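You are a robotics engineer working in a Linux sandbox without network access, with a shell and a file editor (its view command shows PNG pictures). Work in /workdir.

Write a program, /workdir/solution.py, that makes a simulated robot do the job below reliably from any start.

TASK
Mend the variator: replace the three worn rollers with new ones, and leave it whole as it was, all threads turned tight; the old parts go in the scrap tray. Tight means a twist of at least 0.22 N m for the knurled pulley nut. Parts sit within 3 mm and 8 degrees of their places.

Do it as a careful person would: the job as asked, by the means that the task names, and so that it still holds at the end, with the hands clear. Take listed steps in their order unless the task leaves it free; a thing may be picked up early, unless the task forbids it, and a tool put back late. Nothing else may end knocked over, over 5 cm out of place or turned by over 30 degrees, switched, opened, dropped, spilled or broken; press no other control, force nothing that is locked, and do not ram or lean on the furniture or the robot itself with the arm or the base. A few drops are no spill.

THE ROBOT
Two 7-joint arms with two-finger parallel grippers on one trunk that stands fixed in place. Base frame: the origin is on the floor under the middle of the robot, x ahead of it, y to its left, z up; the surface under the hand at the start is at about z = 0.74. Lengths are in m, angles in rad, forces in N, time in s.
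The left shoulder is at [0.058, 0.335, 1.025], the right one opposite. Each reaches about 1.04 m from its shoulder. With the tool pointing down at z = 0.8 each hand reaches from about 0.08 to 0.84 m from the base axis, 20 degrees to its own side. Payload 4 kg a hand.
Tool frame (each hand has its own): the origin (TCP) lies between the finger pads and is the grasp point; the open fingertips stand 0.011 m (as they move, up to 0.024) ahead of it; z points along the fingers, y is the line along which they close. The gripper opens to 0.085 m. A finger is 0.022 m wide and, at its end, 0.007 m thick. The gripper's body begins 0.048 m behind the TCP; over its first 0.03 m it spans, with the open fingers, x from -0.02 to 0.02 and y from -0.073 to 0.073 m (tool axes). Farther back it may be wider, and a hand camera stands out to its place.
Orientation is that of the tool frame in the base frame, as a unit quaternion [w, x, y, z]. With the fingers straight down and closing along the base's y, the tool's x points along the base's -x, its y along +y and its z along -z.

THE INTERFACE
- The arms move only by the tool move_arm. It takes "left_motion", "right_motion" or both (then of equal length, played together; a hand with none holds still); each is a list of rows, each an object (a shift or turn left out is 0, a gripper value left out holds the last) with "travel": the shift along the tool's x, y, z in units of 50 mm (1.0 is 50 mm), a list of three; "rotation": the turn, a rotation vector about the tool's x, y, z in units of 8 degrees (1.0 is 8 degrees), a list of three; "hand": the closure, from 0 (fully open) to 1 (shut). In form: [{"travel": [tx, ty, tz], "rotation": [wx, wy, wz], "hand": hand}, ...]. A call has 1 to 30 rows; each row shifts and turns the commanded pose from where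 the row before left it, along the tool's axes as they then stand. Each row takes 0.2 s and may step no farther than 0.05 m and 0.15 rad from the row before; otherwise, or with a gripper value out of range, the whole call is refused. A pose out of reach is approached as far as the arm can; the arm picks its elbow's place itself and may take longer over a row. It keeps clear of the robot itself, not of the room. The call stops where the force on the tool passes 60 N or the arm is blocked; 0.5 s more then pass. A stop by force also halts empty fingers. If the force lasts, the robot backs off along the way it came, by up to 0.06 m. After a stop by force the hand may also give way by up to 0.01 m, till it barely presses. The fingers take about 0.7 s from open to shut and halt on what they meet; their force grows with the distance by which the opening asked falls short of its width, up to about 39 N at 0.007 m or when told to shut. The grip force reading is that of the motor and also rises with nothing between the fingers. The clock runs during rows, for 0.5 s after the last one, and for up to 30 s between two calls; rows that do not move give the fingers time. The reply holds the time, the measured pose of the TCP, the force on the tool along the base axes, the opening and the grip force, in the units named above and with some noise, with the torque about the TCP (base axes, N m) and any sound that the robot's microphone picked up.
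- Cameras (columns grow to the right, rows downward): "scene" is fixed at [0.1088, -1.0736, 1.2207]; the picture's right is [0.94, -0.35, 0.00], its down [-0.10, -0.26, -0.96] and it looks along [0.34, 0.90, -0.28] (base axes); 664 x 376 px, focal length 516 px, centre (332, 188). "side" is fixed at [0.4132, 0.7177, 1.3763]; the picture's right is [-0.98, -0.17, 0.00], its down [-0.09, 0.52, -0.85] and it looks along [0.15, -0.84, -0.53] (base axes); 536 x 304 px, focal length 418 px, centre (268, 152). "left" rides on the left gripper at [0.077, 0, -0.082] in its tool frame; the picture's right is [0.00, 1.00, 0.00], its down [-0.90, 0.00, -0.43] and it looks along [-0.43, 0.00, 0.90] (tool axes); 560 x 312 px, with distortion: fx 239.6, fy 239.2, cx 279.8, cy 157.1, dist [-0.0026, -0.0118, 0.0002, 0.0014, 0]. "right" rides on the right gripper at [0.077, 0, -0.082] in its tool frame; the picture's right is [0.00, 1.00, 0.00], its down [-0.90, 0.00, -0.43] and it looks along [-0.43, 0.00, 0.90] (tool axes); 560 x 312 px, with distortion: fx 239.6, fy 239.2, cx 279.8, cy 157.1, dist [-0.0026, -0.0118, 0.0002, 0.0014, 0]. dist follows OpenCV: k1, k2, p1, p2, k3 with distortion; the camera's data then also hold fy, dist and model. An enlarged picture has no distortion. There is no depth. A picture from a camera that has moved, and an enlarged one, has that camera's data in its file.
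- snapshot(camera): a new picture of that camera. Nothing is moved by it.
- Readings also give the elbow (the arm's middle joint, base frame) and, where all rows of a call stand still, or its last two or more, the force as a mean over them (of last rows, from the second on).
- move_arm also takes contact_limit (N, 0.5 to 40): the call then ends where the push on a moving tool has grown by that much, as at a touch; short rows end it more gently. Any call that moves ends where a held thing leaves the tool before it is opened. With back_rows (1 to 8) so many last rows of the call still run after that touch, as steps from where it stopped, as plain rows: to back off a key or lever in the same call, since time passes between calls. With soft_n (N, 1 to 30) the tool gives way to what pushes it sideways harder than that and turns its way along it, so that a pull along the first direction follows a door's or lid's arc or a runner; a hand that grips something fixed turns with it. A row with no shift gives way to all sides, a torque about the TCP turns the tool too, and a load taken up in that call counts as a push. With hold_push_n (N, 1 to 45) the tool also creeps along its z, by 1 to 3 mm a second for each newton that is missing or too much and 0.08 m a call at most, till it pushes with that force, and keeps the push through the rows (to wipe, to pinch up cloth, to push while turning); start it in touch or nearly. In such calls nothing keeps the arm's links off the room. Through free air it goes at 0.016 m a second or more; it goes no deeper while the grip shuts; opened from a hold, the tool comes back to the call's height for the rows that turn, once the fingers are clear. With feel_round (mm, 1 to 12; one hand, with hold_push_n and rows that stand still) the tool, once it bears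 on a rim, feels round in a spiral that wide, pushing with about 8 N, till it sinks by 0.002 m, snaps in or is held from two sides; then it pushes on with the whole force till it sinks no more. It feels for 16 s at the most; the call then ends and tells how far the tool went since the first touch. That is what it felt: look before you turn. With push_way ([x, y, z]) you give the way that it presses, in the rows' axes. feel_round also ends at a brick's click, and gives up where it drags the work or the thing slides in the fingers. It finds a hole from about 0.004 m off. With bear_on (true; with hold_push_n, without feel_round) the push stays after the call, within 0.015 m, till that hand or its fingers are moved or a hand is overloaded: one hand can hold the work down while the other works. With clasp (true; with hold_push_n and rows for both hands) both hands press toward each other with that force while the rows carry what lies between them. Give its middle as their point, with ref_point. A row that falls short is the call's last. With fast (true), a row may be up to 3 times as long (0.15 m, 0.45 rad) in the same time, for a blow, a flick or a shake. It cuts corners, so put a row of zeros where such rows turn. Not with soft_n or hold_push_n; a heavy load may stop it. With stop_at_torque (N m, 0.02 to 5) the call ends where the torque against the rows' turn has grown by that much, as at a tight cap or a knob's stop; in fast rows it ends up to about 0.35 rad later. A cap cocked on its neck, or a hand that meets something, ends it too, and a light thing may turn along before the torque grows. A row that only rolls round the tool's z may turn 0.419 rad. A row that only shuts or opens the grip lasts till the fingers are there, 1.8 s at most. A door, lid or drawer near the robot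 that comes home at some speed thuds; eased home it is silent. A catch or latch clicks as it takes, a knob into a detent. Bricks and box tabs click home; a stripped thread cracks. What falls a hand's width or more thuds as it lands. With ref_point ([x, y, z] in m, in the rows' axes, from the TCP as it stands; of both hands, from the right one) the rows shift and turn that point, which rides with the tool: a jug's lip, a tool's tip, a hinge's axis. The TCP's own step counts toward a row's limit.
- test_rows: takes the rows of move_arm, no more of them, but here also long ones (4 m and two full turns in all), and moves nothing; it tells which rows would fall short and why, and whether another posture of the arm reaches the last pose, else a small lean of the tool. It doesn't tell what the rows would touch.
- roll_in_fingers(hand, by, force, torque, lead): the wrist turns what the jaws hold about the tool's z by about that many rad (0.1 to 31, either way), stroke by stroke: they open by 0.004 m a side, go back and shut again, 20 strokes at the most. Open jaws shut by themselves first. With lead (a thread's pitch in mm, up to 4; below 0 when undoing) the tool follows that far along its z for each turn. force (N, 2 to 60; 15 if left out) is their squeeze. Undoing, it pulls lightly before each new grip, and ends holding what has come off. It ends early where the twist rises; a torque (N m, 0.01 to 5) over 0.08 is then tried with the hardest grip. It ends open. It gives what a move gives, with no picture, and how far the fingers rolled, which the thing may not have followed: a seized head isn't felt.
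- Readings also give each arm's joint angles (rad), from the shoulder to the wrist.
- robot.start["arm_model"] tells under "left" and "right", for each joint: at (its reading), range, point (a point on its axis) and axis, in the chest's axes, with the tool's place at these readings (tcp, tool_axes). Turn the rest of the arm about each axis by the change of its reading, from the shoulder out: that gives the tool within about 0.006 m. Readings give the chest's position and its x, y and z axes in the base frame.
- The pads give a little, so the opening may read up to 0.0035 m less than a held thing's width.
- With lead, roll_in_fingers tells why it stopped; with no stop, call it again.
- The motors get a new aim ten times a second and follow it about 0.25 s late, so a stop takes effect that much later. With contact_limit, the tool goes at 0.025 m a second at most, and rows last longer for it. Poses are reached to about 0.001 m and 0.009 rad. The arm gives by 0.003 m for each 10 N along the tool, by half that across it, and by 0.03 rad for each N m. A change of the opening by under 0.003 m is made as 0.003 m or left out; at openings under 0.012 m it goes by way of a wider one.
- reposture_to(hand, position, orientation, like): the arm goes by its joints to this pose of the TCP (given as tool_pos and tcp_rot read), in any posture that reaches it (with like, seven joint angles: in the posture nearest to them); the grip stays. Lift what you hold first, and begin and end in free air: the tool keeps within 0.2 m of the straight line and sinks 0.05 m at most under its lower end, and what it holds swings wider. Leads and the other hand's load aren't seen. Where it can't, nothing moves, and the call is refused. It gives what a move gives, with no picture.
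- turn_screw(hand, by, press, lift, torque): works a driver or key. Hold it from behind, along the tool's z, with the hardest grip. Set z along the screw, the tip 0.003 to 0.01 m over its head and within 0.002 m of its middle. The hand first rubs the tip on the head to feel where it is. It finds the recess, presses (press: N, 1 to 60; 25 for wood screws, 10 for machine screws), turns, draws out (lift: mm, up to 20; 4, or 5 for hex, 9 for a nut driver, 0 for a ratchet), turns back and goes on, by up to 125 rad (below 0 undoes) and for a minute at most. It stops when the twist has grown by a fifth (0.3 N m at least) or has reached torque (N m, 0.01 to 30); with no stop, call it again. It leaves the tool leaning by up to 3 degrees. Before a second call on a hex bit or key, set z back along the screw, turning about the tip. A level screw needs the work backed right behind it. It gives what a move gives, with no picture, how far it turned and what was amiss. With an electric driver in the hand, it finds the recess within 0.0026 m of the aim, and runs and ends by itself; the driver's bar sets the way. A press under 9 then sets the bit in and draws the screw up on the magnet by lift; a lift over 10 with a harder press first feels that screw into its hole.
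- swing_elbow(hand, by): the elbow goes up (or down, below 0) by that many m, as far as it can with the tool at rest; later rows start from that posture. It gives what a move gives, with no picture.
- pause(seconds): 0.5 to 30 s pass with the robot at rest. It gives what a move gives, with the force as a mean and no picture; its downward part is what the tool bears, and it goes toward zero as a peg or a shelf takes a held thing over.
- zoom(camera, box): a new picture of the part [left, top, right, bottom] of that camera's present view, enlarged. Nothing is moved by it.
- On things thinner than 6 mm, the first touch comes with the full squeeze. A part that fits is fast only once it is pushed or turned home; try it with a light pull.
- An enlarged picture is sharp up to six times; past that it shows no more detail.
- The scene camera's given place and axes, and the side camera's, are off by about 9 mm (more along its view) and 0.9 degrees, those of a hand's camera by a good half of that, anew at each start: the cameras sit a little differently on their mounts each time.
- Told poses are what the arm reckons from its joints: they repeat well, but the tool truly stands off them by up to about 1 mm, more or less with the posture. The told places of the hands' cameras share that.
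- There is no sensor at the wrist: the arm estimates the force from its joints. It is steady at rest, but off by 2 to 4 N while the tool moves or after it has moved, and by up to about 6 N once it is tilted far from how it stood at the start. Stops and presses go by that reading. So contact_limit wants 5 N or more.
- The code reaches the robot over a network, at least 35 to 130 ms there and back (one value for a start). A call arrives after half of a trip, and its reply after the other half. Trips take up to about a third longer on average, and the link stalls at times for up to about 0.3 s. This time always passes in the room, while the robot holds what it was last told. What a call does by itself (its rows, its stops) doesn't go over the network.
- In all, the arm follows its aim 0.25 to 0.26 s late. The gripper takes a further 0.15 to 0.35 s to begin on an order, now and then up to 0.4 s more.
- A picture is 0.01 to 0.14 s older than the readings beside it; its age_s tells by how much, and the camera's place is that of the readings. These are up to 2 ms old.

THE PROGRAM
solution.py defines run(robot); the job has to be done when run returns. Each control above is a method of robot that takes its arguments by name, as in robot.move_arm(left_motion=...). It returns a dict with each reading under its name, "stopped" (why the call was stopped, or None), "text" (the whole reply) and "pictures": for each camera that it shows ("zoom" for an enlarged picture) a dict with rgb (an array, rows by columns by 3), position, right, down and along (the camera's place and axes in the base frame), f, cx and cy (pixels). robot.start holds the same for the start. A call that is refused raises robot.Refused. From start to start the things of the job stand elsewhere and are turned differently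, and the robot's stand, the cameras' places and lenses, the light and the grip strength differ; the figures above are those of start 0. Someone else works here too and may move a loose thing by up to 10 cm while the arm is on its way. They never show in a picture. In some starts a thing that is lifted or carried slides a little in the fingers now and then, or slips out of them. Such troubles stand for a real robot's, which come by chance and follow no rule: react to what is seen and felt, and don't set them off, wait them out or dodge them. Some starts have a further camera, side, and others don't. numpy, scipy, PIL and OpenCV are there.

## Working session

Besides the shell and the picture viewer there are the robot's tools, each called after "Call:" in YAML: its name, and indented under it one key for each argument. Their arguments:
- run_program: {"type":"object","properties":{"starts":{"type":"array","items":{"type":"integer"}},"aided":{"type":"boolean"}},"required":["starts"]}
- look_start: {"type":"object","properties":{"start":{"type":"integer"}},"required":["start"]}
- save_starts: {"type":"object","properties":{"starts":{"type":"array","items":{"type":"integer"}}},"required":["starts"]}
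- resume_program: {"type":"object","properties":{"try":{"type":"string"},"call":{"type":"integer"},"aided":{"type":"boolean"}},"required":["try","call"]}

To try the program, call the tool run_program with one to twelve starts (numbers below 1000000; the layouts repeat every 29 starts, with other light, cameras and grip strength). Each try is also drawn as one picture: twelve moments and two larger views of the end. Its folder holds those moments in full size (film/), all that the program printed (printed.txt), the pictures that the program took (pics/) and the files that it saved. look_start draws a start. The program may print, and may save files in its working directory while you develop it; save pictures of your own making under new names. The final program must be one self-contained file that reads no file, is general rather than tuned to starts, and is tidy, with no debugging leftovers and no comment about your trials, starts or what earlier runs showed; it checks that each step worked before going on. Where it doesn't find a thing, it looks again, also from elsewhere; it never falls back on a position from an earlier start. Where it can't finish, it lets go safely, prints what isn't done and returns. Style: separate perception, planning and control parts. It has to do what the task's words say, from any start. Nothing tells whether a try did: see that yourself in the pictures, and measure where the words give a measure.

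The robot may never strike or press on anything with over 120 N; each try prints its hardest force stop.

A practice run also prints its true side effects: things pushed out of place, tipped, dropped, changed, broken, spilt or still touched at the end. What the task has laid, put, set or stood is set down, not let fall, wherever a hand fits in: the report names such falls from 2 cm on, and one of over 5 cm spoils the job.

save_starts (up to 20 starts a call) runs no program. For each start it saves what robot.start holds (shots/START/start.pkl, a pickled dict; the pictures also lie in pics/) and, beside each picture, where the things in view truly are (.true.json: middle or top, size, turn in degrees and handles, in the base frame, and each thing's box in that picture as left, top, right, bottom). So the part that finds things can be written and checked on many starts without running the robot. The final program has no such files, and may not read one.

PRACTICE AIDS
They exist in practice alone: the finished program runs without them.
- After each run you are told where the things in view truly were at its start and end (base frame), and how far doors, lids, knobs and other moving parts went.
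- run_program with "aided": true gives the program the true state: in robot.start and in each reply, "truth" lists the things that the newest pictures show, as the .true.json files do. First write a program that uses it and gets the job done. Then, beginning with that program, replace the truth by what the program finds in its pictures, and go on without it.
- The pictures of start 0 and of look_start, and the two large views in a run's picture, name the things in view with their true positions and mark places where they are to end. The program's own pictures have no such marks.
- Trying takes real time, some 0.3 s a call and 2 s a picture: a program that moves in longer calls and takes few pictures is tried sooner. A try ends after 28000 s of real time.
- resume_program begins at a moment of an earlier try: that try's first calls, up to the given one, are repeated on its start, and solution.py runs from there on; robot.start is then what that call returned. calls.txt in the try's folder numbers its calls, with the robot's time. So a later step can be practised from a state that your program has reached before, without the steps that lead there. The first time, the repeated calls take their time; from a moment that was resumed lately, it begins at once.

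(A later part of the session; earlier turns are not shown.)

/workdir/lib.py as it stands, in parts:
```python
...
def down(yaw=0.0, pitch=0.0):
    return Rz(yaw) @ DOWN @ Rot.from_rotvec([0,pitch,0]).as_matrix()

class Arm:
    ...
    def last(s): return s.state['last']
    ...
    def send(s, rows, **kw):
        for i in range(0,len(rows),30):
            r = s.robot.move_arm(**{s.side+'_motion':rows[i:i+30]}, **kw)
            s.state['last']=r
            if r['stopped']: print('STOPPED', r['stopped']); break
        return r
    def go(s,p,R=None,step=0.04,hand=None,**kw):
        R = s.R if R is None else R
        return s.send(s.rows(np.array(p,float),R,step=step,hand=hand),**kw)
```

Call:
run_program:
  starts: [0]
  aided: true

```text
start 0: the program ran to its end; ended at 7 s after 11 calls; force stops 0; side effects: none; picture: runs/003_start0/film.png
truly, at the start (base frame, m): blue roller middle [0.551, 0.081, 0.751], turned 71.0 degrees; blue roller middle [0.798, -0.014, 0.751], turned 172.0 degrees; yellow roller middle [0.66, 0.098, 0.801], turned 90.0 degrees; blue roller middle [0.418, -0.157, 0.751], turned -13.0 degrees; yellow roller middle [0.627, 0.041, 0.801], turned -150.0 degrees; ramp plate middle [0.661, 0.06, 0.822], turned -90.0 degrees; knurled pulley nut middle [0.66, 0.06, 0.838], turned -90.0 degrees; worn roller middle [0.66, 0.022, 0.801], turned -90.0 degrees; worn roller middle [0.627, 0.079, 0.801], turned 150.0 degrees; scrap tray top [0.696, -0.126, 0.744], turned -94.0 degrees; roller cradle middle [0.59, -0.16, 0.745], turned -90.0 degrees; roller cradle middle [0.73, 0.28, 0.745], turned -90.0 degrees; scrap tray middle [0.696, -0.126, 0.754], turned -94.0 degrees; roller cradle middle [0.78, -0.16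, 0.745], turned -90.0 degrees
truly, at the end (base frame, m): blue roller middle [0.551, 0.081, 0.751], turned 71.0 degrees; blue roller middle [0.798, -0.014, 0.751], turned 172.0 degrees; yellow roller middle [0.66, 0.098, 0.801], turned 90.0 degrees; blue roller middle [0.418, -0.157, 0.751], turned -13.0 degrees; yellow roller middle [0.627, 0.041, 0.801], turned -150.0 degrees; ramp plate middle [0.661, 0.06, 0.822], turned -90.0 degrees; knurled pulley nut middle [0.66, 0.06, 0.838], turned -90.0 degrees; worn roller middle [0.66, 0.022, 0.801], turned -90.0 degrees; scrap tray top [0.696, -0.126, 0.744], turned -94.0 degrees; leaflet middle [0.937, 0.047, 0.873], turned -86.0 degrees; scrap tray middle [0.696, -0.126, 0.754], turned -94.0 degrees; roller cradle middle [0.73, 0.28, 0.745], turned -90.0 degrees; roller cradle middle [0.78, -0.16, 0.745], turned -90.0 degrees; roller cradle middle [0.59, -0.16, 0.745], turned -90.0 degrees
1.98 times; it has an f, cx and cy of its own
dict_keys(['stopped', 'text', '1.98 times; it has an f, cx and cy of its own', 'truth', 'pictures'])
time: 3.3
left_tool_pos: [0.6598, 0.0593, 0.95]
left_tcp_rot: [-0.002, 0.0, 1.0, 0.001]
left_contact_force: [0.3, -0.4, 0.4]
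left_wrist_torque: [-0.07, 0.04, -0.02]
left_grip_width: 0.0852
left_grasp_force: 0.0
left_joint angles: [0.255, 1.031, -0.677, 0.611, 0.569, 1.613, 2.52]
left_elbow: [0.4088, 0.246, 1.244]
right_tool_pos: [0.4998, -0.2992, 1.0604]
right_tcp_rot: [0.001, 0.0, 1.0, 0.0]
right_contact_force: [-1.0, 1.2, -1.2]
right_wrist_torque: [-0.42, -0.15, 0.2]
right_grip_width: 0.0852
right_grasp_force: 0.1
right_joint angles: [-0.552, 0.483, -1.0, 1.407, 0.405, 1.466, 2.705]
right_elbow: [0.2181, -0.437, 1.3999]
left joints allow a turn about the tool's z of: [0.524, -5.934]
chest position: [0.0002, 0.0, 1.0247]
chest axes: [[1.0, 0.0, 0.0], [0.0, 1.0, 0.0], [0.0, 0.0, 1.0]]
dict_keys(['stopped', 'text', 'time', 'left_tool_pos', 'left_tcp_rot', 'left_contact_force', 'left_wrist_torque', 'left_grip_width', 'left_grasp_force', 'left_joint angles', 'left_elbow', 'right_tool_pos', 'right_tcp_rot', 'right_contact_force', 'right_wrist_torque', 'right_grip_width', 'right_grasp_force', 'right_joint angles', 'right_elbow', "left joints allow a turn about the tool's z of", 'chest position', 'chest axes', 'truth', 'pictures']) dict_keys([])
0.94 times; it has an f, cx and cy of its own
taken
```

```bash
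cd /workdir; ls -R runs/003_start0; cat runs/003_start0/calls.txt; cat runs/003_start0/pics/*zoom*.json | head -20
```

```text
runs/003_start0:
calls.txt
film
film.png
pics
printed.txt
solution.py

runs/003_start0/film:
00_0s.png
01_0s.png
02_0s.png
03_7s.png
04_7s.png
05_7s.png
06_7s.png
07_7s.png
08_7s.png
09_7s.png
10_7s.png
11_7s.png

runs/003_start0/pics:
000_left.json
000_left.png
000_right.json
000_right.png
000_scene.json
000_scene.png
000_side.json
000_side.png
001_zoom.json
001_zoom.png
002_zoom.json
002_zoom.png
003_zoom.json
003_zoom.png
006_zoom.json
006_zoom.png
008_zoom.json
008_zoom.png
011_zoom.json
011_zoom.png
012_left.json
012_left.png
1 0.1 s zoom
2 0.1 s zoom
3 0.2 s zoom
4 1.4 s move_arm
5 3.3 s move_arm
6 3.4 s zoom
7 4.8 s move_arm
8 4.9 s zoom
9 6.8 s move_arm
10 6.8 s zoom
11 6.9 s snapshot
{"position": [0.1088, -1.0736, 1.2207], "right": [0.9352, -0.3541, 0.0], "down": [-0.0991, -0.2616, -0.9601], "along": [0.34, 0.8979, -0.2798], "f": 1022.2, "cx": 39.1, "cy": 174.1, "age_s": 0.111}{"position": [0.1088, -1.0736, 1.2207], "right": [0.9352, -0.3541, 0.0], "down": [-0.0991, -0.2616, -0.9601], "along": [0.34, 0.8979, -0.2798], "f": 2987.9, "cx": 54.3, "cy": 75.2, "age_s": 0.115}{"position": [0.4132, 0.7177, 1.3763], "right": [-0.9846, -0.1747, 0.0], "down": [-0.0925, 0.5212, -0.8484], "along": [0.1483, -0.8354, -0.5293], "f": 1586.9, "cx": 488.4, "cy": -106.4, "age_s": 0.117}{"position": [0.5836, 0.059, 1.0315], "right": [-0.0005, 1.0, 0.0019], "down": [0.9041, -0.0005, 0.4274], "along": [0.4274, 0.0019, -0.9041], "f": 413.0, "cx": 280.0, "cy": 133.5, "age_s": 0.134}{"position": [0.6349, 0.0613, 1.0122], "right": [-0.0004, 1.0, -0.0056], "down": [0.9, 0.0029, 0.4359], "along": [0.4359, -0.0049, -0.9], "f": 412.4, "cx": 280.1, "cy": 237.7, "age_s":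 0.11}{"position": [0.6142, 0.0594, 1.0347], "right": [-0.0049, 1.0, 0.0047], "down": [0.5826, -0.001, 0.8128], "along": [0.8128, 0.0067, -0.5826], "f": 225.5, "cx": 281.7, "cy": 157.2, "age_s": 0.108}
```

View /workdir/runs/003_start0/film.png

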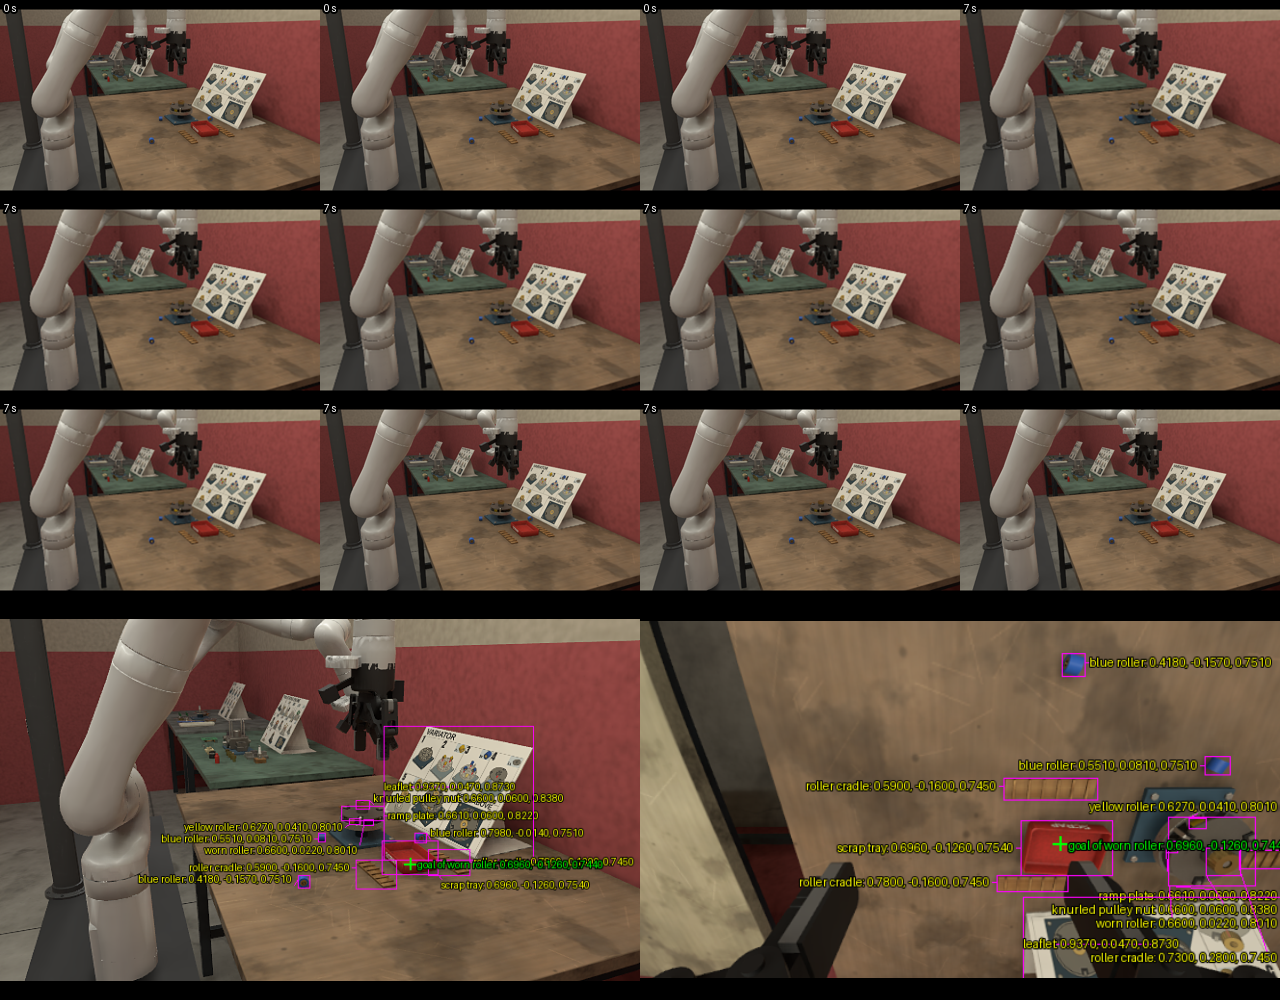

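```bash
cd /workdir; cat > mont.py <<'EOF'
import sys, cv2, numpy as np
def mont(files,out,cols=2,scale=1.0,label=True):
    ims=[cv2.imread(f) if isinstance(f,str) else f for f in files]
    ims=[cv2.resize(i,None,fx=scale,fy=scale,interpolation=cv2.INTER_CUBIC if scale>1 else cv2.INTER_AREA) for i in ims]
    h=max(i.shape[0] for i in ims); w=max(i.shape[1] for i in ims)
    rows=(len(ims)+cols-1)//cols
    M=np.zeros((rows*h,cols*w,3),np.uint8)
    for k,i in enumerate(ims):
        y,x=(k//cols)*h,(k%cols)*w
        M[y:y+i.shape[0],x:x+i.shape[1]]=i
        if label and isinstance(files[k],str): cv2.putText(M,files[k].split('/')[-1][:-4],(x+3,y+12),0,0.4,(0,255,255),1)
    cv2.imwrite(out,M)
if __name__=='__main__':
    mont(sys.argv[3:],'/workdir/m.png',int(sys.argv[1]),float(sys.argv[2]))
EOF
P=runs/003_start0/pics; python3 mont.py 2 1.3 $P/001_zoom.png $P/002_zoom.png $P/003_zoom.png $P/006_zoom.png $P/008_zoom.png $P/011_zoom.png
```

```text
(no output)
```

View /workdir/m.png

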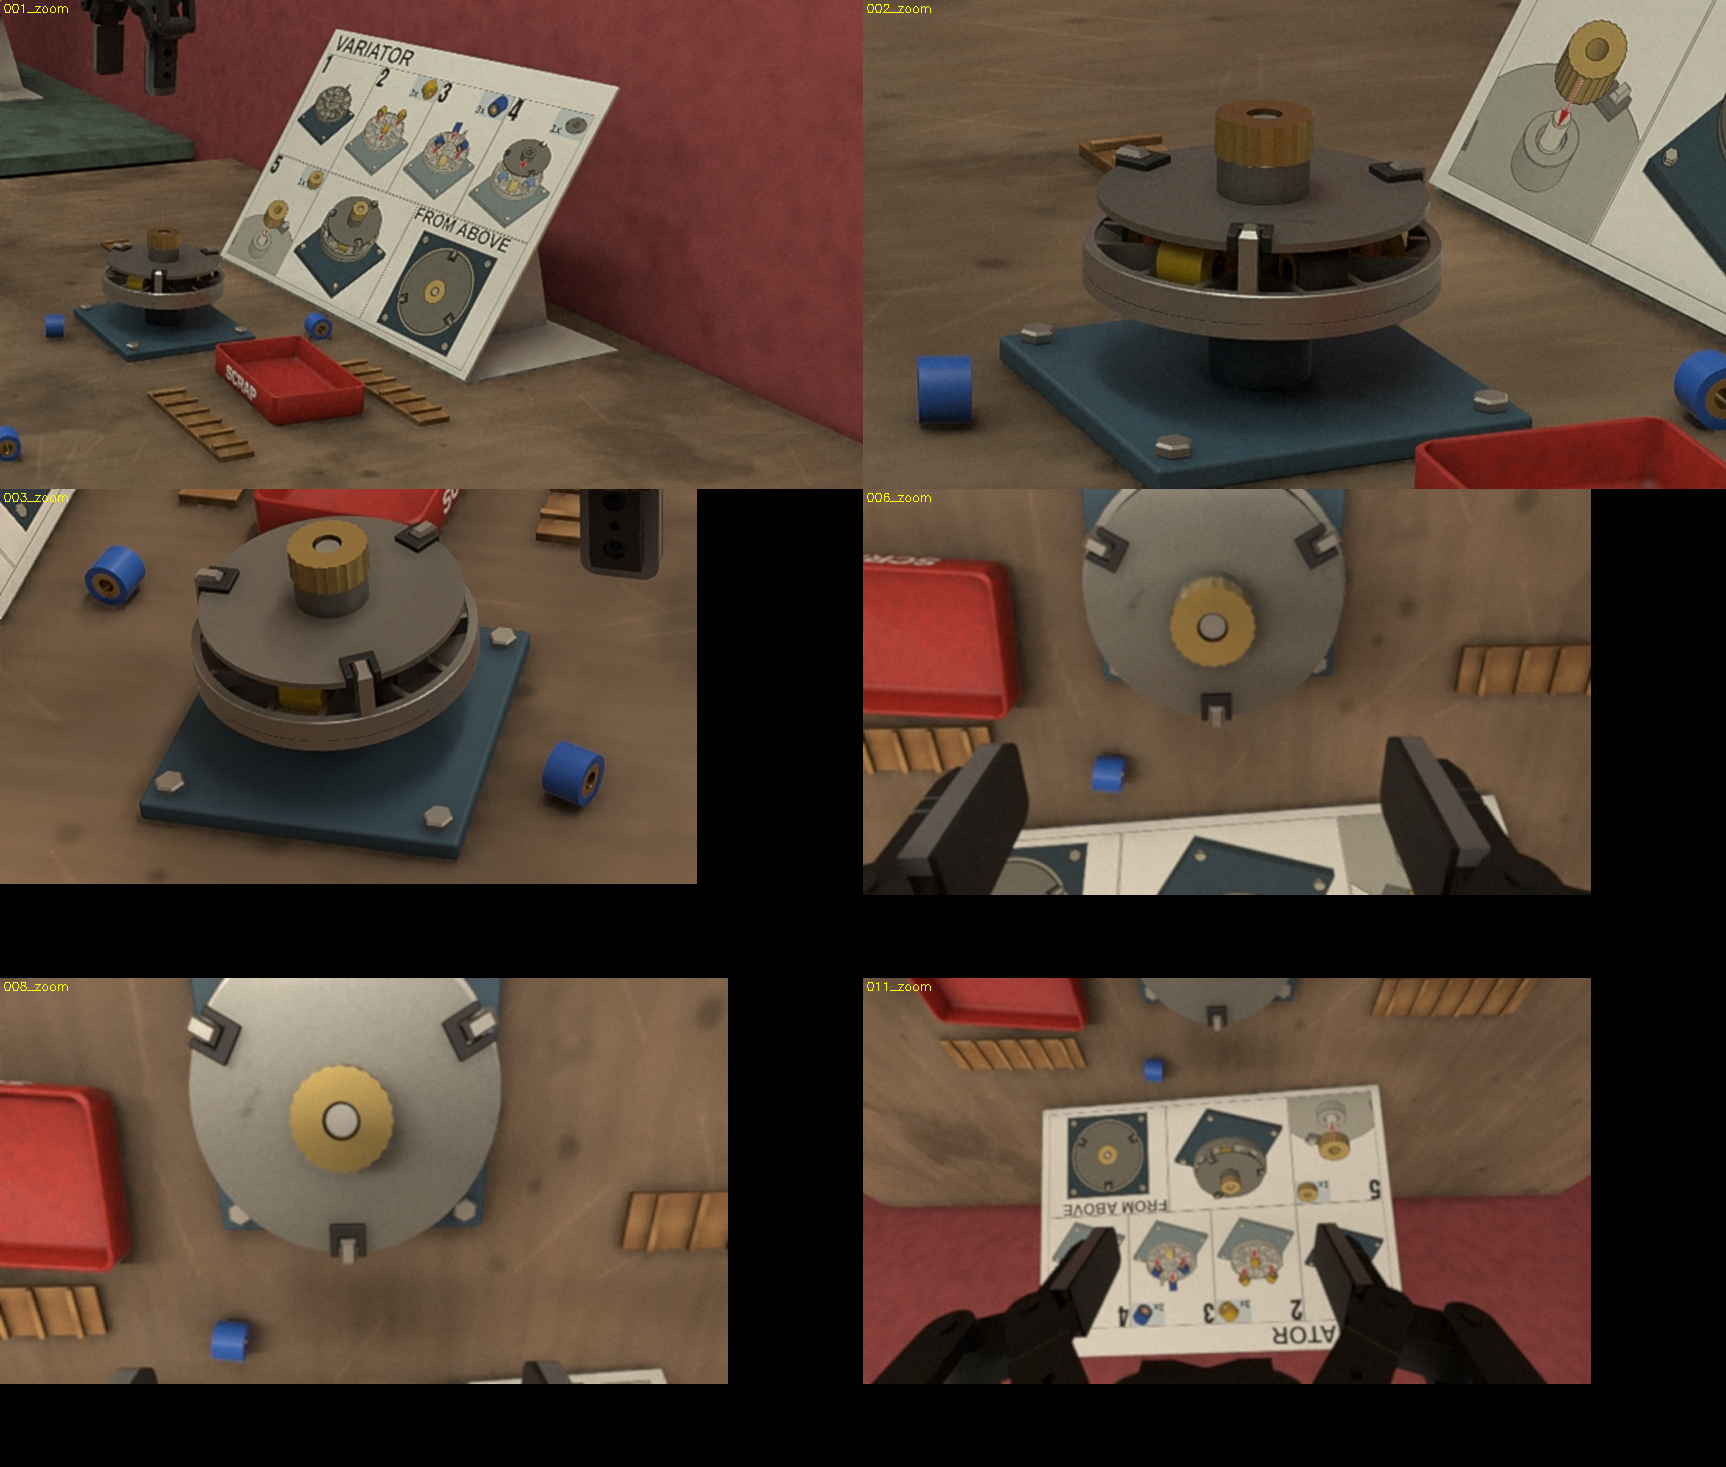

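```bash
cd /workdir; cat > e1.py <<'EOF'
def show(r,side):
    print('  t',r.get('time'),'p',r[side+'_tool_pos'],'F',r[side+'_contact_force'],'T',r[side+'_wrist_torque'],'w',r[side+'_grip_width'],'g',r[side+'_grasp_force'],r['stopped'])
    extra=[l for l in r['text'].split('\n') if not l.startswith(('left_','right_','chest','time'))]
    if extra: print('    ',extra)
def run(robot):
    st={'last':robot.start}
    L=Arm(robot,'left',st); Rr=Arm(robot,'right',st)
    for b in ([430,110,510,170],[480,120,560,200],[400,160,480,230],[450,175,540,255]):
        r=robot.zoom(camera='scene',box=b)
    Rr.go([0.5,-0.3,1.06])
    show(L.go([0.66,0.06,0.90],down(-np.pi/2*0),hand=0.3),'left')
    show(L.go([0.66,0.06,0.847],down(0)),'left')
    robot.snapshot(camera='left')
    r=L.send([{'hand':1}]); show(r,'left')
    robot.zoom(camera='scene',box=[325,165,435,240])
    r=L.send([{'hand':0.5}]); show(r,'left')
    for i in range(3):
        r=robot.roll_in_fingers(hand='left',by=-12,force=30,torque=1.0,lead=-1.5); st['last']=r
        show(r,'left')
        robot.zoom(camera='scene',box=[325,165,435,240])
        if r['left_grasp_force']>5: break
EOF
cat lib.py e1.py > solution.py
```

```text
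(no output)
```

Call:
run_program:
  starts: [0]
  aided: true

```text
start 0: the program ran to its end; ended at 203 s after 17 calls; force stops 0; side effects: none; picture: runs/004_start0/film.png
truly, at the start (base frame, m): blue roller middle [0.551, 0.081, 0.751], turned 71.0 degrees; blue roller middle [0.798, -0.014, 0.751], turned 172.0 degrees; yellow roller middle [0.66, 0.098, 0.801], turned 90.0 degrees; blue roller middle [0.418, -0.157, 0.751], turned -13.0 degrees; yellow roller middle [0.627, 0.041, 0.801], turned -150.0 degrees; ramp plate middle [0.661, 0.06, 0.822], turned -90.0 degrees; knurled pulley nut middle [0.66, 0.06, 0.838], turned -90.0 degrees; worn roller middle [0.66, 0.022, 0.801], turned -90.0 degrees; worn roller middle [0.627, 0.079, 0.801], turned 150.0 degrees; scrap tray top [0.696, -0.126, 0.744], turned -94.0 degrees; roller cradle middle [0.59, -0.16, 0.745], turned -90.0 degrees; roller cradle middle [0.73, 0.28, 0.745], turned -90.0 degrees; scrap tray middle [0.696, -0.126, 0.754], turned -94.0 degrees; roller cradle middle [0.78, -0.16, 0.745], turned -90.0 degrees
truly, at the end (base frame, m): blue roller middle [0.551, 0.081, 0.751], turned 71.0 degrees; yellow roller middle [0.693, 0.041, 0.801], turned -30.0 degrees; blue roller middle [0.798, -0.014, 0.751], turned 172.0 degrees; yellow roller middle [0.66, 0.098, 0.801], turned 90.0 degrees; blue roller middle [0.418, -0.157, 0.751], turned -13.0 degrees; yellow roller middle [0.627, 0.041, 0.801], turned -150.0 degrees; ramp plate middle [0.66, 0.06, 0.822], turned -90.0 degrees; knurled pulley nut middle [0.66, 0.06, 0.845], turned 171.0 degrees; worn roller middle [0.66, 0.022, 0.801], turned -90.0 degrees; worn roller middle [0.627, 0.079, 0.801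], turned 150.0 degrees; scrap tray top [0.696, -0.126, 0.744], turned -94.0 degrees; scrap tray middle [0.696, -0.126, 0.754], turned -94.0 degrees; roller cradle middle [0.59, -0.16, 0.745], turned -90.0 degrees; roller cradle middle [0.73, 0.28, 0.745], turned -90.0 degrees; leaflet middle [0.937, 0.047, 0.873], turned -86.0 degrees; roller cradle middle [0.78, -0.16, 0.745], turned -90.0 degrees
  t 3.4 p [0.6601, 0.0596, 0.8998] F [-0.1, -0.6, 0.3] T [-0.06, -0.05, 0.03] w 0.0592 g 0.0 None
     ["left joints allow a turn about the tool's z of: [0.698, -5.934]"]
  t 4.5 p [0.6598, 0.0602, 0.8475] F [-0.2, -1.1, 0.1] T [0.15, -0.01, 0.0] w 0.0592 g 0.0 None
     ["left joints allow a turn about the tool's z of: [0.698, -6.109]"]
  t 5.9 p [0.6597, 0.06, 0.848] F [-0.9, 1.0, 4.7] T [-0.01, -0.08, -0.01] w 0.034 g 38.6 None
     ["left joints allow a turn about the tool's z of: [0.698, -6.109]"]
  t 7.2 p [0.66, 0.0601, 0.8466] F [0.1, -1.1, 1.2] T [0.18, -0.05, 0.08] w 0.0428 g 0.0 None
     ["left joints allow a turn about the tool's z of: [0.698, -6.109]"]
  t 68.7 p [0.6593, 0.0602, 0.85] F [0.7, 0.0, 0.2] T [0.01, 0.07, 0.08] w 0.0508 g 0.1 None
     ['fingers rolled: -12.008', 'strokes: 5']
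  t 131.4 p [0.6594, 0.0604, 0.8528] F [1.3, -0.4, 0.3] T [0.02, 0.2, 0.05] w 0.0508 g 0.0 None
     ['fingers rolled: -12.008', 'strokes: 5']
  t 203.2 p [0.6593, 0.0596, 0.8568] F [0.8, -0.5, -0.2] T [0.05, 0.13, 0.04] w 0.0508 g 0.1 None
     ['fingers rolled: -12.008', 'strokes: 5']
```

```bash
cd /workdir; P=runs/004_start0/pics; ls $P/*.png; cat runs/004_start0/calls.txt; python3 mont.py 2 1.4 $P/001_zoom.png $P/002_zoom.png $P/003_zoom.png $P/004_zoom.png; cp m.png m1.png;  python3 mont.py 3 0.8 $(ls $P/*.png | tail -5)
```

```text
runs/004_start0/pics/000_left.png
runs/004_start0/pics/000_right.png
runs/004_start0/pics/000_scene.png
runs/004_start0/pics/000_side.png
runs/004_start0/pics/001_zoom.png
runs/004_start0/pics/002_zoom.png
runs/004_start0/pics/003_zoom.png
runs/004_start0/pics/004_zoom.png
runs/004_start0/pics/008_left.png
runs/004_start0/pics/011_zoom.png
runs/004_start0/pics/015_zoom.png
runs/004_start0/pics/018_zoom.png
runs/004_start0/pics/021_zoom.png
1 0.1 s zoom
2 0.1 s zoom
3 0.2 s zoom
4 0.2 s zoom
5 1.4 s move_arm
6 3.4 s move_arm
7 4.5 s move_arm
8 4.6 s snapshot
9 5.9 s move_arm
10 6.0 s zoom
11 7.2 s move_arm
12 68.7 s roll_in_fingers
13 68.7 s zoom
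14 131.4 s roll_in_fingers
15 131.4 s zoom
16 203.2 s roll_in_fingers
17 203.2 s zoom
```

View /workdir/m1.png

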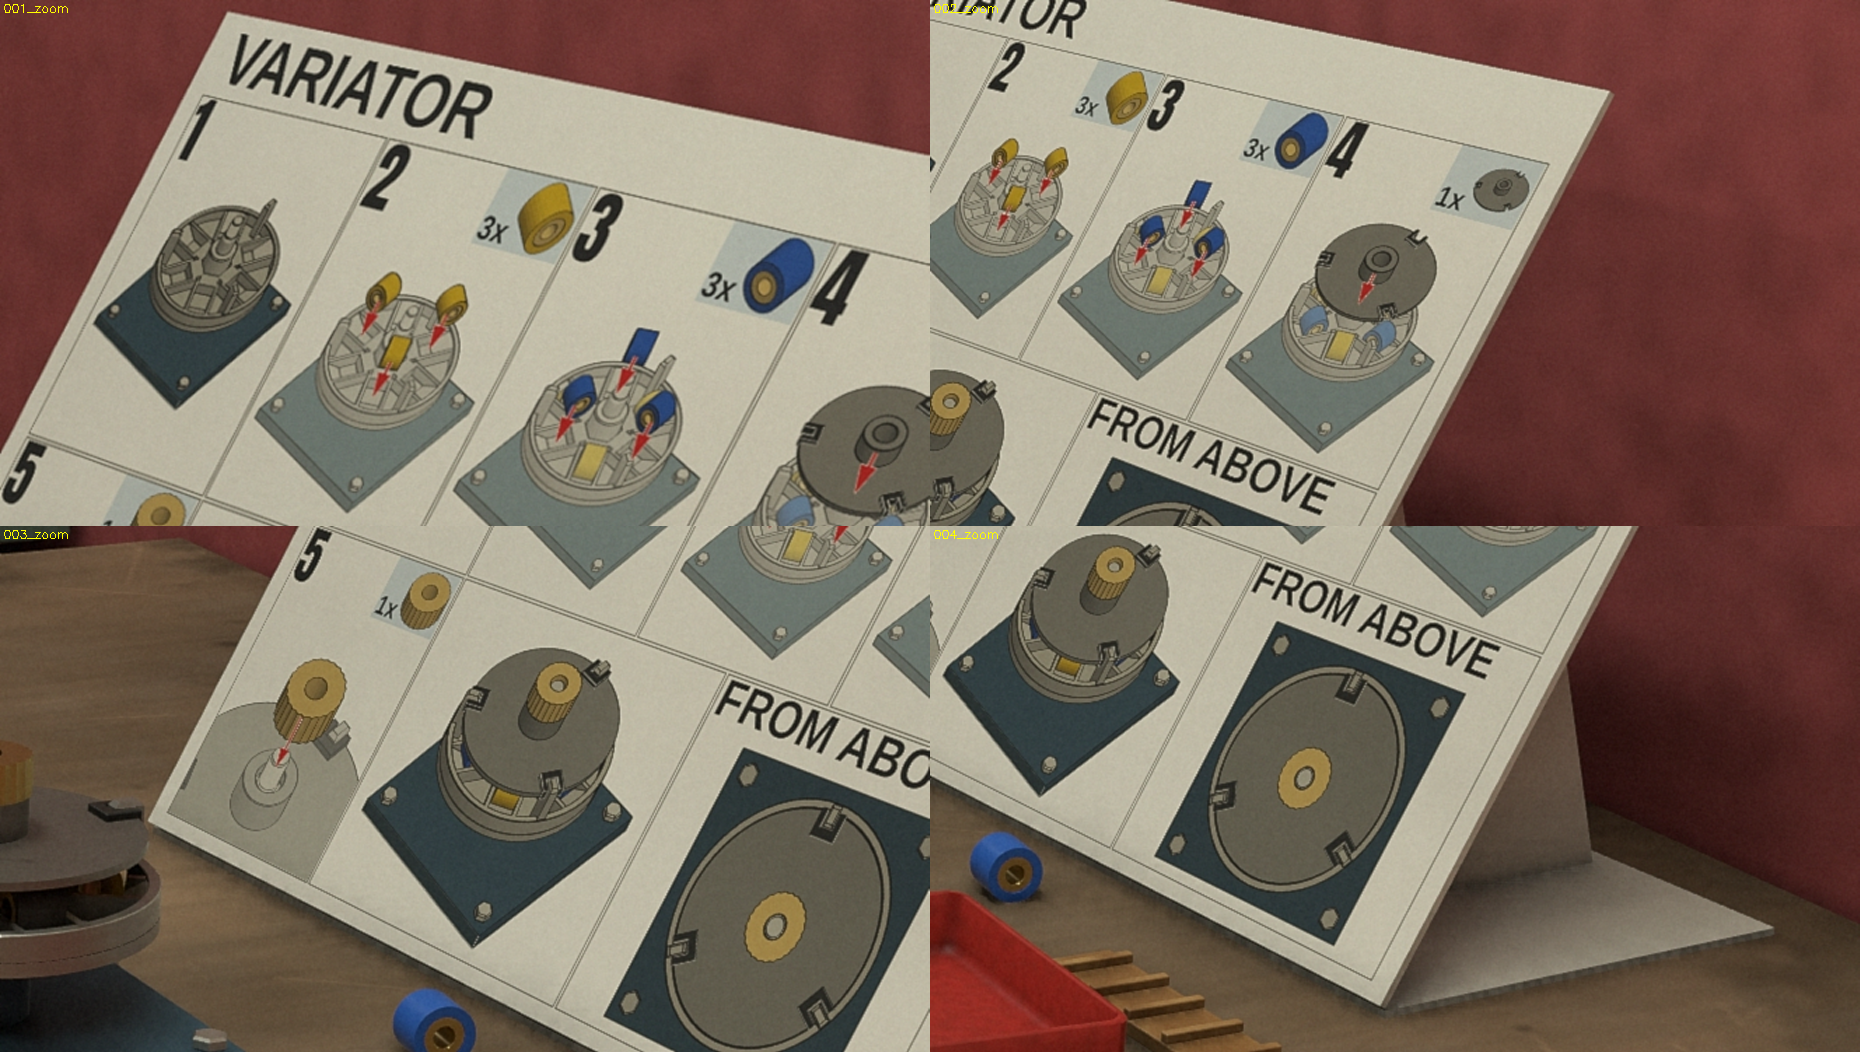

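View /workdir/m.png

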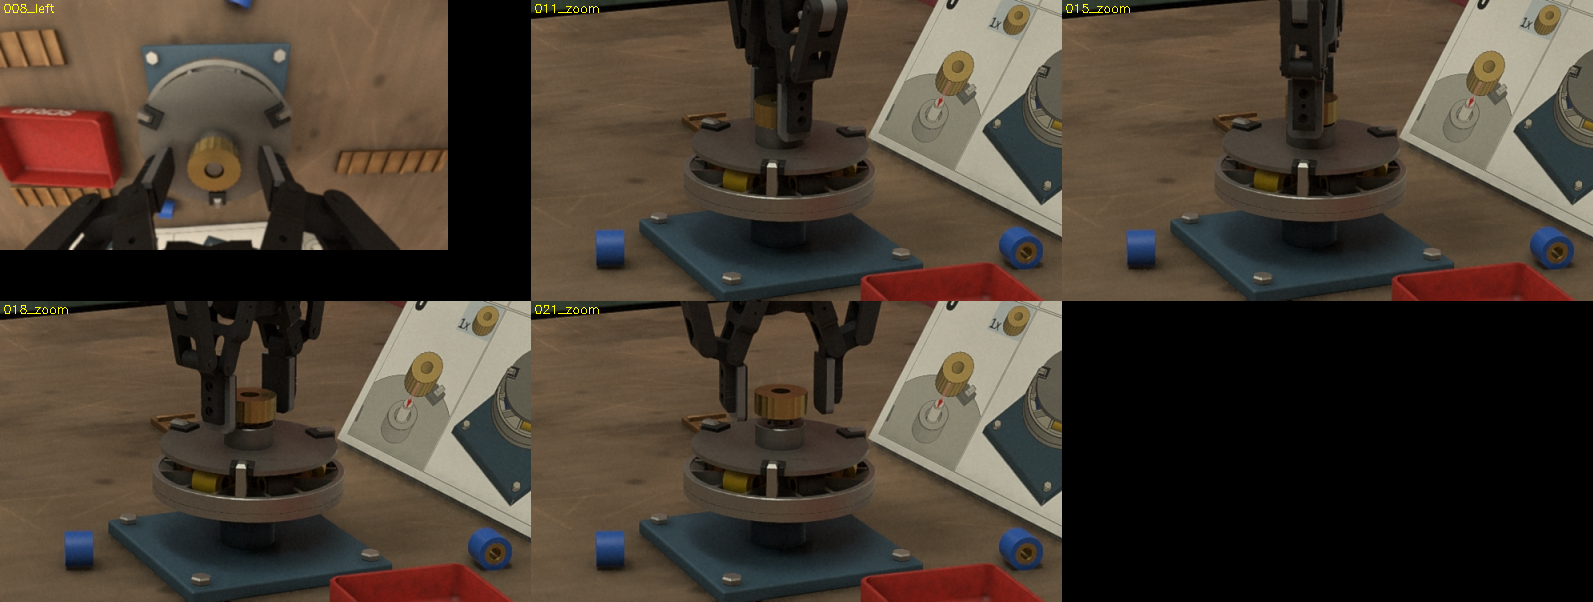

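```bash
cd /workdir; cat >> lib.py <<'EOF'
def show(r,side='left',tag=''):
    print(' ',tag,'t',r.get('time'),'p',r[side+'_tool_pos'],'F',r[side+'_contact_force'],'T',r[side+'_wrist_torque'],'w',r[side+'_grip_width'],'g',r[side+'_grasp_force'],r['stopped'])
    extra=[l for l in r['text'].split('\n') if not l.startswith(('left_','right_','chest','time','left joints','right joints'))]
    if extra: print('    ',extra)
def tru(r,*names):
    for t in r.get('truth',[]):
        if any(n in t['name'] for n in names) and 'centre' in t: print('     TRUE',t['name'],t['centre'],t['yaw'],t['tilt'])
EOF
cat > e1.py <<'EOF'
def run(robot):
    print(robot.start.keys())
    st={'last':robot.start}
    L=Arm(robot,'left',st); Rr=Arm(robot,'right',st)
    st['last']=robot.pause(seconds=0.5)
    L.go([0.66,0.06,0.856])
    for i in range(6):
        r=robot.roll_in_fingers(hand='left',by=-6,force=15,lead=-1.25); st['last']=r
        show(r,'left')
        tru(robot.zoom(camera='scene',box=[325,165,435,240]),'nut')
        if r['left_grasp_force']>5: break
    show(L.go(L.p+[0,0,0.04]))
    robot.zoom(camera='scene',box=[325,165,435,240])
    robot.snapshot(camera='left')
EOF
cat lib.py e1.py > solution.py
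```

```text
(no output)
```

Call:
resume_program:
  try: "004_start0"
  call: 16
  aided: true

```text
start 0: the program ran to its end; ended at 275 s after 9 calls; force stops 0; side effects: variator nut is still touched; picture: runs/005_start0/film.png
truly, at the start (base frame, m): blue roller middle [0.551, 0.081, 0.751], turned 71.0 degrees; blue roller middle [0.798, -0.014, 0.751], turned 172.0 degrees; yellow roller middle [0.66, 0.098, 0.801], turned 90.0 degrees; blue roller middle [0.418, -0.157, 0.751], turned -13.0 degrees; yellow roller middle [0.627, 0.041, 0.801], turned -150.0 degrees; ramp plate middle [0.661, 0.06, 0.822], turned -90.0 degrees; knurled pulley nut middle [0.66, 0.06, 0.838], turned -90.0 degrees; worn roller middle [0.66, 0.022, 0.801], turned -90.0 degrees; worn roller middle [0.627, 0.079, 0.801], turned 150.0 degrees; scrap tray top [0.696, -0.126, 0.744], turned -94.0 degrees; roller cradle middle [0.59, -0.16, 0.745], turned -90.0 degrees; roller cradle middle [0.73, 0.28, 0.745], turned -90.0 degrees; scrap tray middle [0.696, -0.126, 0.754], turned -94.0 degrees; roller cradle middle [0.78, -0.16, 0.745], turned -90.0 degrees
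truly, at the end (base frame, m): blue roller middle [0.551, 0.081, 0.751], turned 71.0 degrees; yellow roller middle [0.693, 0.041, 0.801], turned -30.0 degrees; blue roller middle [0.798, -0.014, 0.751], turned 172.0 degrees; yellow roller middle [0.66, 0.098, 0.801], turned 90.0 degrees; blue roller middle [0.418, -0.157, 0.751], turned -13.0 degrees; yellow roller middle [0.627, 0.041, 0.801], turned -150.0 degrees; ramp plate middle [0.66, 0.06, 0.822], turned -90.0 degrees; knurled pulley nut middle [0.66, 0.06, 0.891], turned 32.0 degrees; worn roller middle [0.66, 0.022, 0.801], turned -90.0 degrees; worn roller middle [0.627, 0.079, 0.801], turned 150.0 degrees; scrap tray top [0.696, -0.126, 0.744], turned -94.0 degrees; scrap tray middle [0.696, -0.126, 0.754], turned -94.0 degrees; roller cradle middle [0.59, -0.16, 0.745], turned -90.0 degrees; leaflet middle [0.937, 0.047, 0.873], turned -86.0 degrees; roller cradle middle [0.73, 0.28, 0.745], turned -90.0 degrees; roller cradle middle [0.78, -0.16, 0.745], turned -90.0 degrees
dict_keys(['stopped', 'text', 'time', 'left_tool_pos', 'left_tcp_rot', 'left_contact_force', 'left_mean force', 'left_wrist_torque', 'left_grip_width', 'left_grasp_force', 'left_joint angles', 'left_elbow', 'right_tool_pos', 'right_tcp_rot', 'right_contact_force', 'right_mean force', 'right_wrist_torque', 'right_grip_width', 'right_grasp_force', 'right_joint angles', 'right_elbow', 'chest position', 'chest axes', 'fingers rolled', 'strokes', 'truth', 'pictures', 'arm_model'])
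   t 253.2 p [0.6592, 0.0601, 0.8581] F [0.7, -1.7, 0.0] T [0.22, 0.1, 0.07] w 0.0504 g 0.0 None
     ['fingers rolled: -6.004', 'strokes: 5']
     TRUE knurled pulley nut [0.66, 0.06, 0.845] 132.0 0
   t 274.3 p [0.6593, 0.0599, 0.8642] F [0.3, -1.6, -0.8] T [0.18, 0.06, 0.01] w 0.0312 g 38.9 it has come off its thread and is still held
     ['fingers rolled: -4.538', 'strokes: 2', 'stopped: it has come off its thread and is still held']
     TRUE knurled pulley nut [0.66, 0.06, 0.851] 32.0 2
   t 275.3 p [0.6593, 0.0596, 0.905] F [0.8, -1.9, -0.5] T [0.09, 0.13, 0.03] w 0.0312 g 38.6 None
```

```bash
cd /workdir; cat runs/005_start0/calls.txt | tail -12; cat > e1.py <<'EOF'
def run(robot):
    st={'last':robot.start}
    L=Arm(robot,'left',st); Rr=Arm(robot,'right',st)
    st['last']=robot.pause(seconds=0.5)
    print(L.R, L.last['left_joint angles'])
    show(L.go([0.50,0.22,0.905],down(0)))
    show(L.go([0.50,0.22,0.775],down(0)))
    show(L.go([0.50,0.22,0.755],down(0),step=0.003,contact_limit=6))
    tru(robot.snapshot(camera='left'),'nut')
    show(L.send([{'hand':0.3}]))
    show(L.go([0.50,0.22,0.905],down(0)))
    show(L.go([0.66,0.06,0.905],down(0)))
    tru(robot.zoom(camera='left',box=[180,80,380,260]),'nut','plate')
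    show(L.go([0.66,0.06,0.843],down(0),hand=0.45))
    robot.zoom(camera='scene',box=[335,175,425,230])
    show(L.send([{'hand':1}]))
    robot.zoom(camera='scene',box=[335,175,425,230])
    show(L.go([0.66,0.06,0.89],down(0),step=0.01))
    tru(robot.zoom(camera='scene',box=[335,165,425,230]),'plate')
    robot.snapshot(camera='left')
    show(L.go([0.62,0.23,0.89],down(0)))
    robot.zoom(camera='scene',box=[335,175,425,230])
    robot.zoom(camera='side',box=[170,175,245,245])
    show(L.go([0.62,0.23,0.785],down(0)))
    show(L.go([0.62,0.23,0.755],down(0),step=0.003,contact_limit=6))
    show(L.send([{'hand':0.3}]))
    show(L.go([0.62,0.23,0.89],down(0)))
    tru(robot.snapshot(camera='left'),'nut','plate')
    show(L.go([0.72,0.06,0.89],down(0),hand=0))
    tru(robot.zoom(camera='left',box=[180,0,380,180]),'nut','plate','roller')
    robot.zoom(camera='left',box=[190,20,280,110])
    robot.zoom(camera='left',box=[280,20,370,110])
    robot.zoom(camera='left',box=[235,70,325,160])
EOF
cat lib.py e1.py > solution.py
```

```text
14 131.4 s roll_in_fingers
15 131.4 s zoom
16 203.2 s roll_in_fingers
17 204.2 s pause
18 205.0 s move_arm
19 253.2 s roll_in_fingers
20 253.3 s zoom
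21 274.3 s roll_in_fingers
22 274.4 s zoom
23 275.3 s move_arm
24 275.4 s zoom
25 275.4 s snapshot
```

Call:
resume_program:
  try: "005_start0"
  call: 23
  aided: true

```text
start 0: the program ran to its end; ended at 301 s after 29 calls; force stops 0; side effects: none; picture: runs/006_start0/film.png
truly, at the start (base frame, m): blue roller middle [0.551, 0.081, 0.751], turned 71.0 degrees; blue roller middle [0.798, -0.014, 0.751], turned 172.0 degrees; yellow roller middle [0.66, 0.098, 0.801], turned 90.0 degrees; blue roller middle [0.418, -0.157, 0.751], turned -13.0 degrees; yellow roller middle [0.627, 0.041, 0.801], turned -150.0 degrees; ramp plate middle [0.661, 0.06, 0.822], turned -90.0 degrees; knurled pulley nut middle [0.66, 0.06, 0.838], turned -90.0 degrees; worn roller middle [0.66, 0.022, 0.801], turned -90.0 degrees; worn roller middle [0.627, 0.079, 0.801], turned 150.0 degrees; scrap tray top [0.696, -0.126, 0.744], turned -94.0 degrees; roller cradle middle [0.59, -0.16, 0.745], turned -90.0 degrees; roller cradle middle [0.73, 0.28, 0.745], turned -90.0 degrees; scrap tray middle [0.696, -0.126, 0.754], turned -94.0 degrees; roller cradle middle [0.78, -0.16, 0.745], turned -90.0 degrees
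truly, at the end (base frame, m): blue roller middle [0.551, 0.081, 0.751], turned 71.0 degrees; yellow roller middle [0.693, 0.041, 0.801], turned -30.0 degrees; blue roller middle [0.798, -0.014, 0.751], turned 172.0 degrees; yellow roller middle [0.66, 0.098, 0.801], turned 90.0 degrees; blue roller middle [0.418, -0.157, 0.751], turned -13.0 degrees; yellow roller middle [0.627, 0.041, 0.801], turned -150.0 degrees; ramp plate middle [0.627, 0.23, 0.748], turned -112.0 degrees; knurled pulley nut middle [0.501, 0.219, 0.747], turned 66.0 degrees; worn roller middle [0.66, 0.022, 0.801], turned -90.0 degrees; worn roller middle [0.693, 0.079, 0.801], turned 30.0 degrees; worn roller middle [0.627, 0.079, 0.801], turned 150.0 degrees; scrap tray top [0.696, -0.126, 0.744], turned -94.0 degrees; roller cradle middle [0.73, 0.28, 0.745], turned -90.0 degrees; leaflet middle [0.937, 0.047, 0.873], turned -86.0 degrees; scrap tray middle [0.696, -0.126, 0.754], turned -94.0 degrees; roller cradle middle [0.78, -0.16, 0.745], turned -90.0 degrees
99, 0.8433] F [0.0, -0.1, 1.8] T [0.0, 0.03, 0.04] w 0.0468 g 0.0 None
   t 290.3 p [0.66, 0.06, 0.8433] F [0.2, 0.2, 1.5] T [-0.01, 0.06, 0.05] w 0.032 g 38.9 None
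   t 291.5 p [0.6578, 0.058, 0.8613] F [-0.7, -1.1, -2.6] T [0.13, -0.04, 0.09] w 0.032 g 38.7 None
     ['left hand out of reach, approached as far as the arm can: row 3 (row 3: joint 7 at its end (1 is at the shoulder); short by 0.01 m and 0.017 rad)']
     TRUE ramp plate [0.658, 0.058, 0.84] -90.0 0
   t 293.2 p [0.6197, 0.2302, 0.8909] F [1.3, -0.3, -2.9] T [0.02, 0.22, 0.0] w 0.03 g 39.0 None
   t 294.5 p [0.6212, 0.2306, 0.7849] F [1.4, -0.7, -1.7] T [0.12, 0.21, -0.02] w 0.0296 g 38.7 None
STOPPED stopped in row 6 (left hand): the force on the tool changed by as much as was asked; the commanded pose now lies on the row's line, as far along as the tool got
   t 296.3 p [0.6199, 0.2299, 0.7738] F [0.3, -1.2, -1.3] T [0.11, 0.03, 0.01] w 0.0296 g 39.3 stopped in row 6 (left hand): the force on the tool changed by as much as was asked; the commanded pose now lies on the row's line, as far along as the tool got
     ["stopped in row 6 (left hand): the force on the tool changed by as much as was asked; the commanded pose now lies on the row's line, as far along as the tool got"]
   t 297.7 p [0.62, 0.2298, 0.7738] F [0.4, -1.5, 0.5] T [0.16, 0.02, 0.01] w 0.06 g 0.0 None
   t 299.0 p [0.621, 0.2313, 0.8901] F [-0.4, -1.3, -0.5] T [0.1, -0.1, -0.01] w 0.06 g 0.0 None
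     TRUE ramp plate [0.627, 0.23, 0.748] -112.0 0
     TRUE knurled pulley nut [0.501, 0.219, 0.747] 66.0 0
   t 300.8 p [0.6912, 0.1075, 0.8896] F [1.3, -0.4, 0.5] T [0.1, 0.12, 0.04] w 0.0852 g 0.1 None
     ['left hand out of reach, approached as far as the arm can: row 4 (row 4: joint 7 at its end (1 is at the shoulder); short by 0.016 m and 0.0 rad)']
     TRUE blue roller [0.551, 0.081, 0.751] 71.0 0
     TRUE yellow roller [0.693, 0.041, 0.801] -30.0 0
     TRUE blue roller [0.798, -0.014, 0.751] 172.0 0
     TRUE yellow roller [0.66, 0.098, 0.801] 90.0 0
     TRUE blue roller [0.418, -0.157, 0.751] -13.0 0
     TRUE yellow roller [0.627, 0.041, 0.801] -150.0 0
     TRUE ramp plate [0.627, 0.23, 0.748] -112.0 0
     TRUE knurled pulley nut [0.501, 0.219, 0.747] 66.0 0
     TRUE worn roller [0.66, 0.022, 0.801] -90.0 0
     TRUE worn roller [0.693, 0.079, 0.801] 30.0 0
     TRUE worn roller [0.627, 0.079, 0.801] 150.0 0
     TRUE roller cradle [0.73, 0.28, 0.745] -90.0 0
     TRUE roller cradle [0.78, -0.16, 0.745] -90.0 0
```

```bash
cd /workdir; P=runs/006_start0/pics; ls $P/*.png | xargs -n1 basename | tr '\n' ' '; head -c 2500 runs/006_start0/printed.txt; python3 mont.py 3 1.0 $(ls $P/*.png | tail -12)
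```

```text
037_left.png 041_zoom.png 044_zoom.png 046_zoom.png 048_zoom.png 049_left.png 051_zoom.png 052_zoom.png 057_left.png 059_zoom.png 060_zoom.png 061_zoom.png 062_zoom.png [[-0.81634214  0.57728498  0.01809883]
 [ 0.57754893  0.81617217  0.01732697]
 [-0.00476917  0.0245977  -0.99968605]] [0.613, 0.983, 0.538, 0.796, -0.424, 1.433, -2.763]
   t 278.3 p [0.4991, 0.2202, 0.9046] F [1.1, -0.8, -0.1] T [0.13, 0.14, -0.01] w 0.0312 g 38.9 None
   t 279.7 p [0.5001, 0.2193, 0.7749] F [0.3, -1.6, 0.0] T [0.24, 0.05, 0.12] w 0.0312 g 38.8 None
STOPPED stopped in row 7 (left hand): the force on the tool changed by as much as was asked; the commanded pose now lies on the row's line, as far along as the tool got
   t 281.6 p [0.5005, 0.2193, 0.7634] F [-0.3, -0.7, 2.2] T [0.06, 0.06, 0.03] w 0.0312 g 38.8 stopped in row 7 (left hand): the force on the tool changed by as much as was asked; the commanded pose now lies on the row's line, as far along as the tool got
     ["stopped in row 7 (left hand): the force on the tool changed by as much as was asked; the commanded pose now lies on the row's line, as far along as the tool got"]
     TRUE knurled pulley nut [0.5, 0.219, 0.75] 67.0 1
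   t 283.0 p [0.5005, 0.2193, 0.7634] F [0.0, -0.8, 1.4] T [0.06, 0.07, 0.04] w 0.0596 g 0.1 None
   t 284.4 p [0.4991, 0.2207, 0.9053] F [1.4, -0.9, -0.6] T [0.18, 0.2, 0.01] w 0.0596 g 0.1 None
   t 287.3 p [0.6531, 0.0641, 0.9046] F [-0.4, -0.6, 0.9] T [0.13, -0.1, 0.0] w 0.0596 g 0.1 None
     ['left hand out of reach, approached as far as the arm can: row 6 (row 6: joint 7 at its end (1 is at the shoulder); short by 0.009 m and 0.0 rad)']
     TRUE ramp plate [0.66, 0.06, 0.822] -90.0 0
     TRUE knurled pulley nut [0.501, 0.219, 0.747] 66.0 0
   t 288.9 p [0.66, 0.0599, 0.8433] F [0.0, -0.1, 1.8] T [0.0, 0.03, 0.04] w 0.0468 g 0.0 None
   t 290.3 p [0.66, 0.06, 0.8433] F [0.2, 0.2, 1.5] T [-0.01, 0.06, 0.05] w 0.032 g 38.9 None
   t 291.5 p [0.6578, 0.058, 0.8613] F [-0.7, -1.1, -2.6] T [0.13, -0.04, 0.09] w 0.032 g 38.7 None
     ['left hand out of reach, approached as far as the arm can: row 3 (row 3: joint 7 at its end (1 is at the shoulder); short by 0.01 m and 0.017 rad)']
     TRUE ramp plate [0.658, 0.058, 0.84] -90.0 0
   t 293.2 p [0.6197, 0.2302, 0.8909] F [1.3, -0.3, -2.9] T [0.02, 0.22, 0.0] w 0.03 g 39.0 None
   t 294.5 p [0.6212, 0.2306, 0.7849] F [1.4, -0.7, -1.7] T [0.12, 0.21, -0.02] w 0.0296 g 38.7 None
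STOPPED stopped in row 6 (left hand): the force on the tool changed by as much as was asked; the commanded pose now lies on the row's line, as far along as the tool got
   t 296.3 p [0.6199, 0.2299, 0.7738] F [0.3, -1.2, -1.3] T [0.1
```

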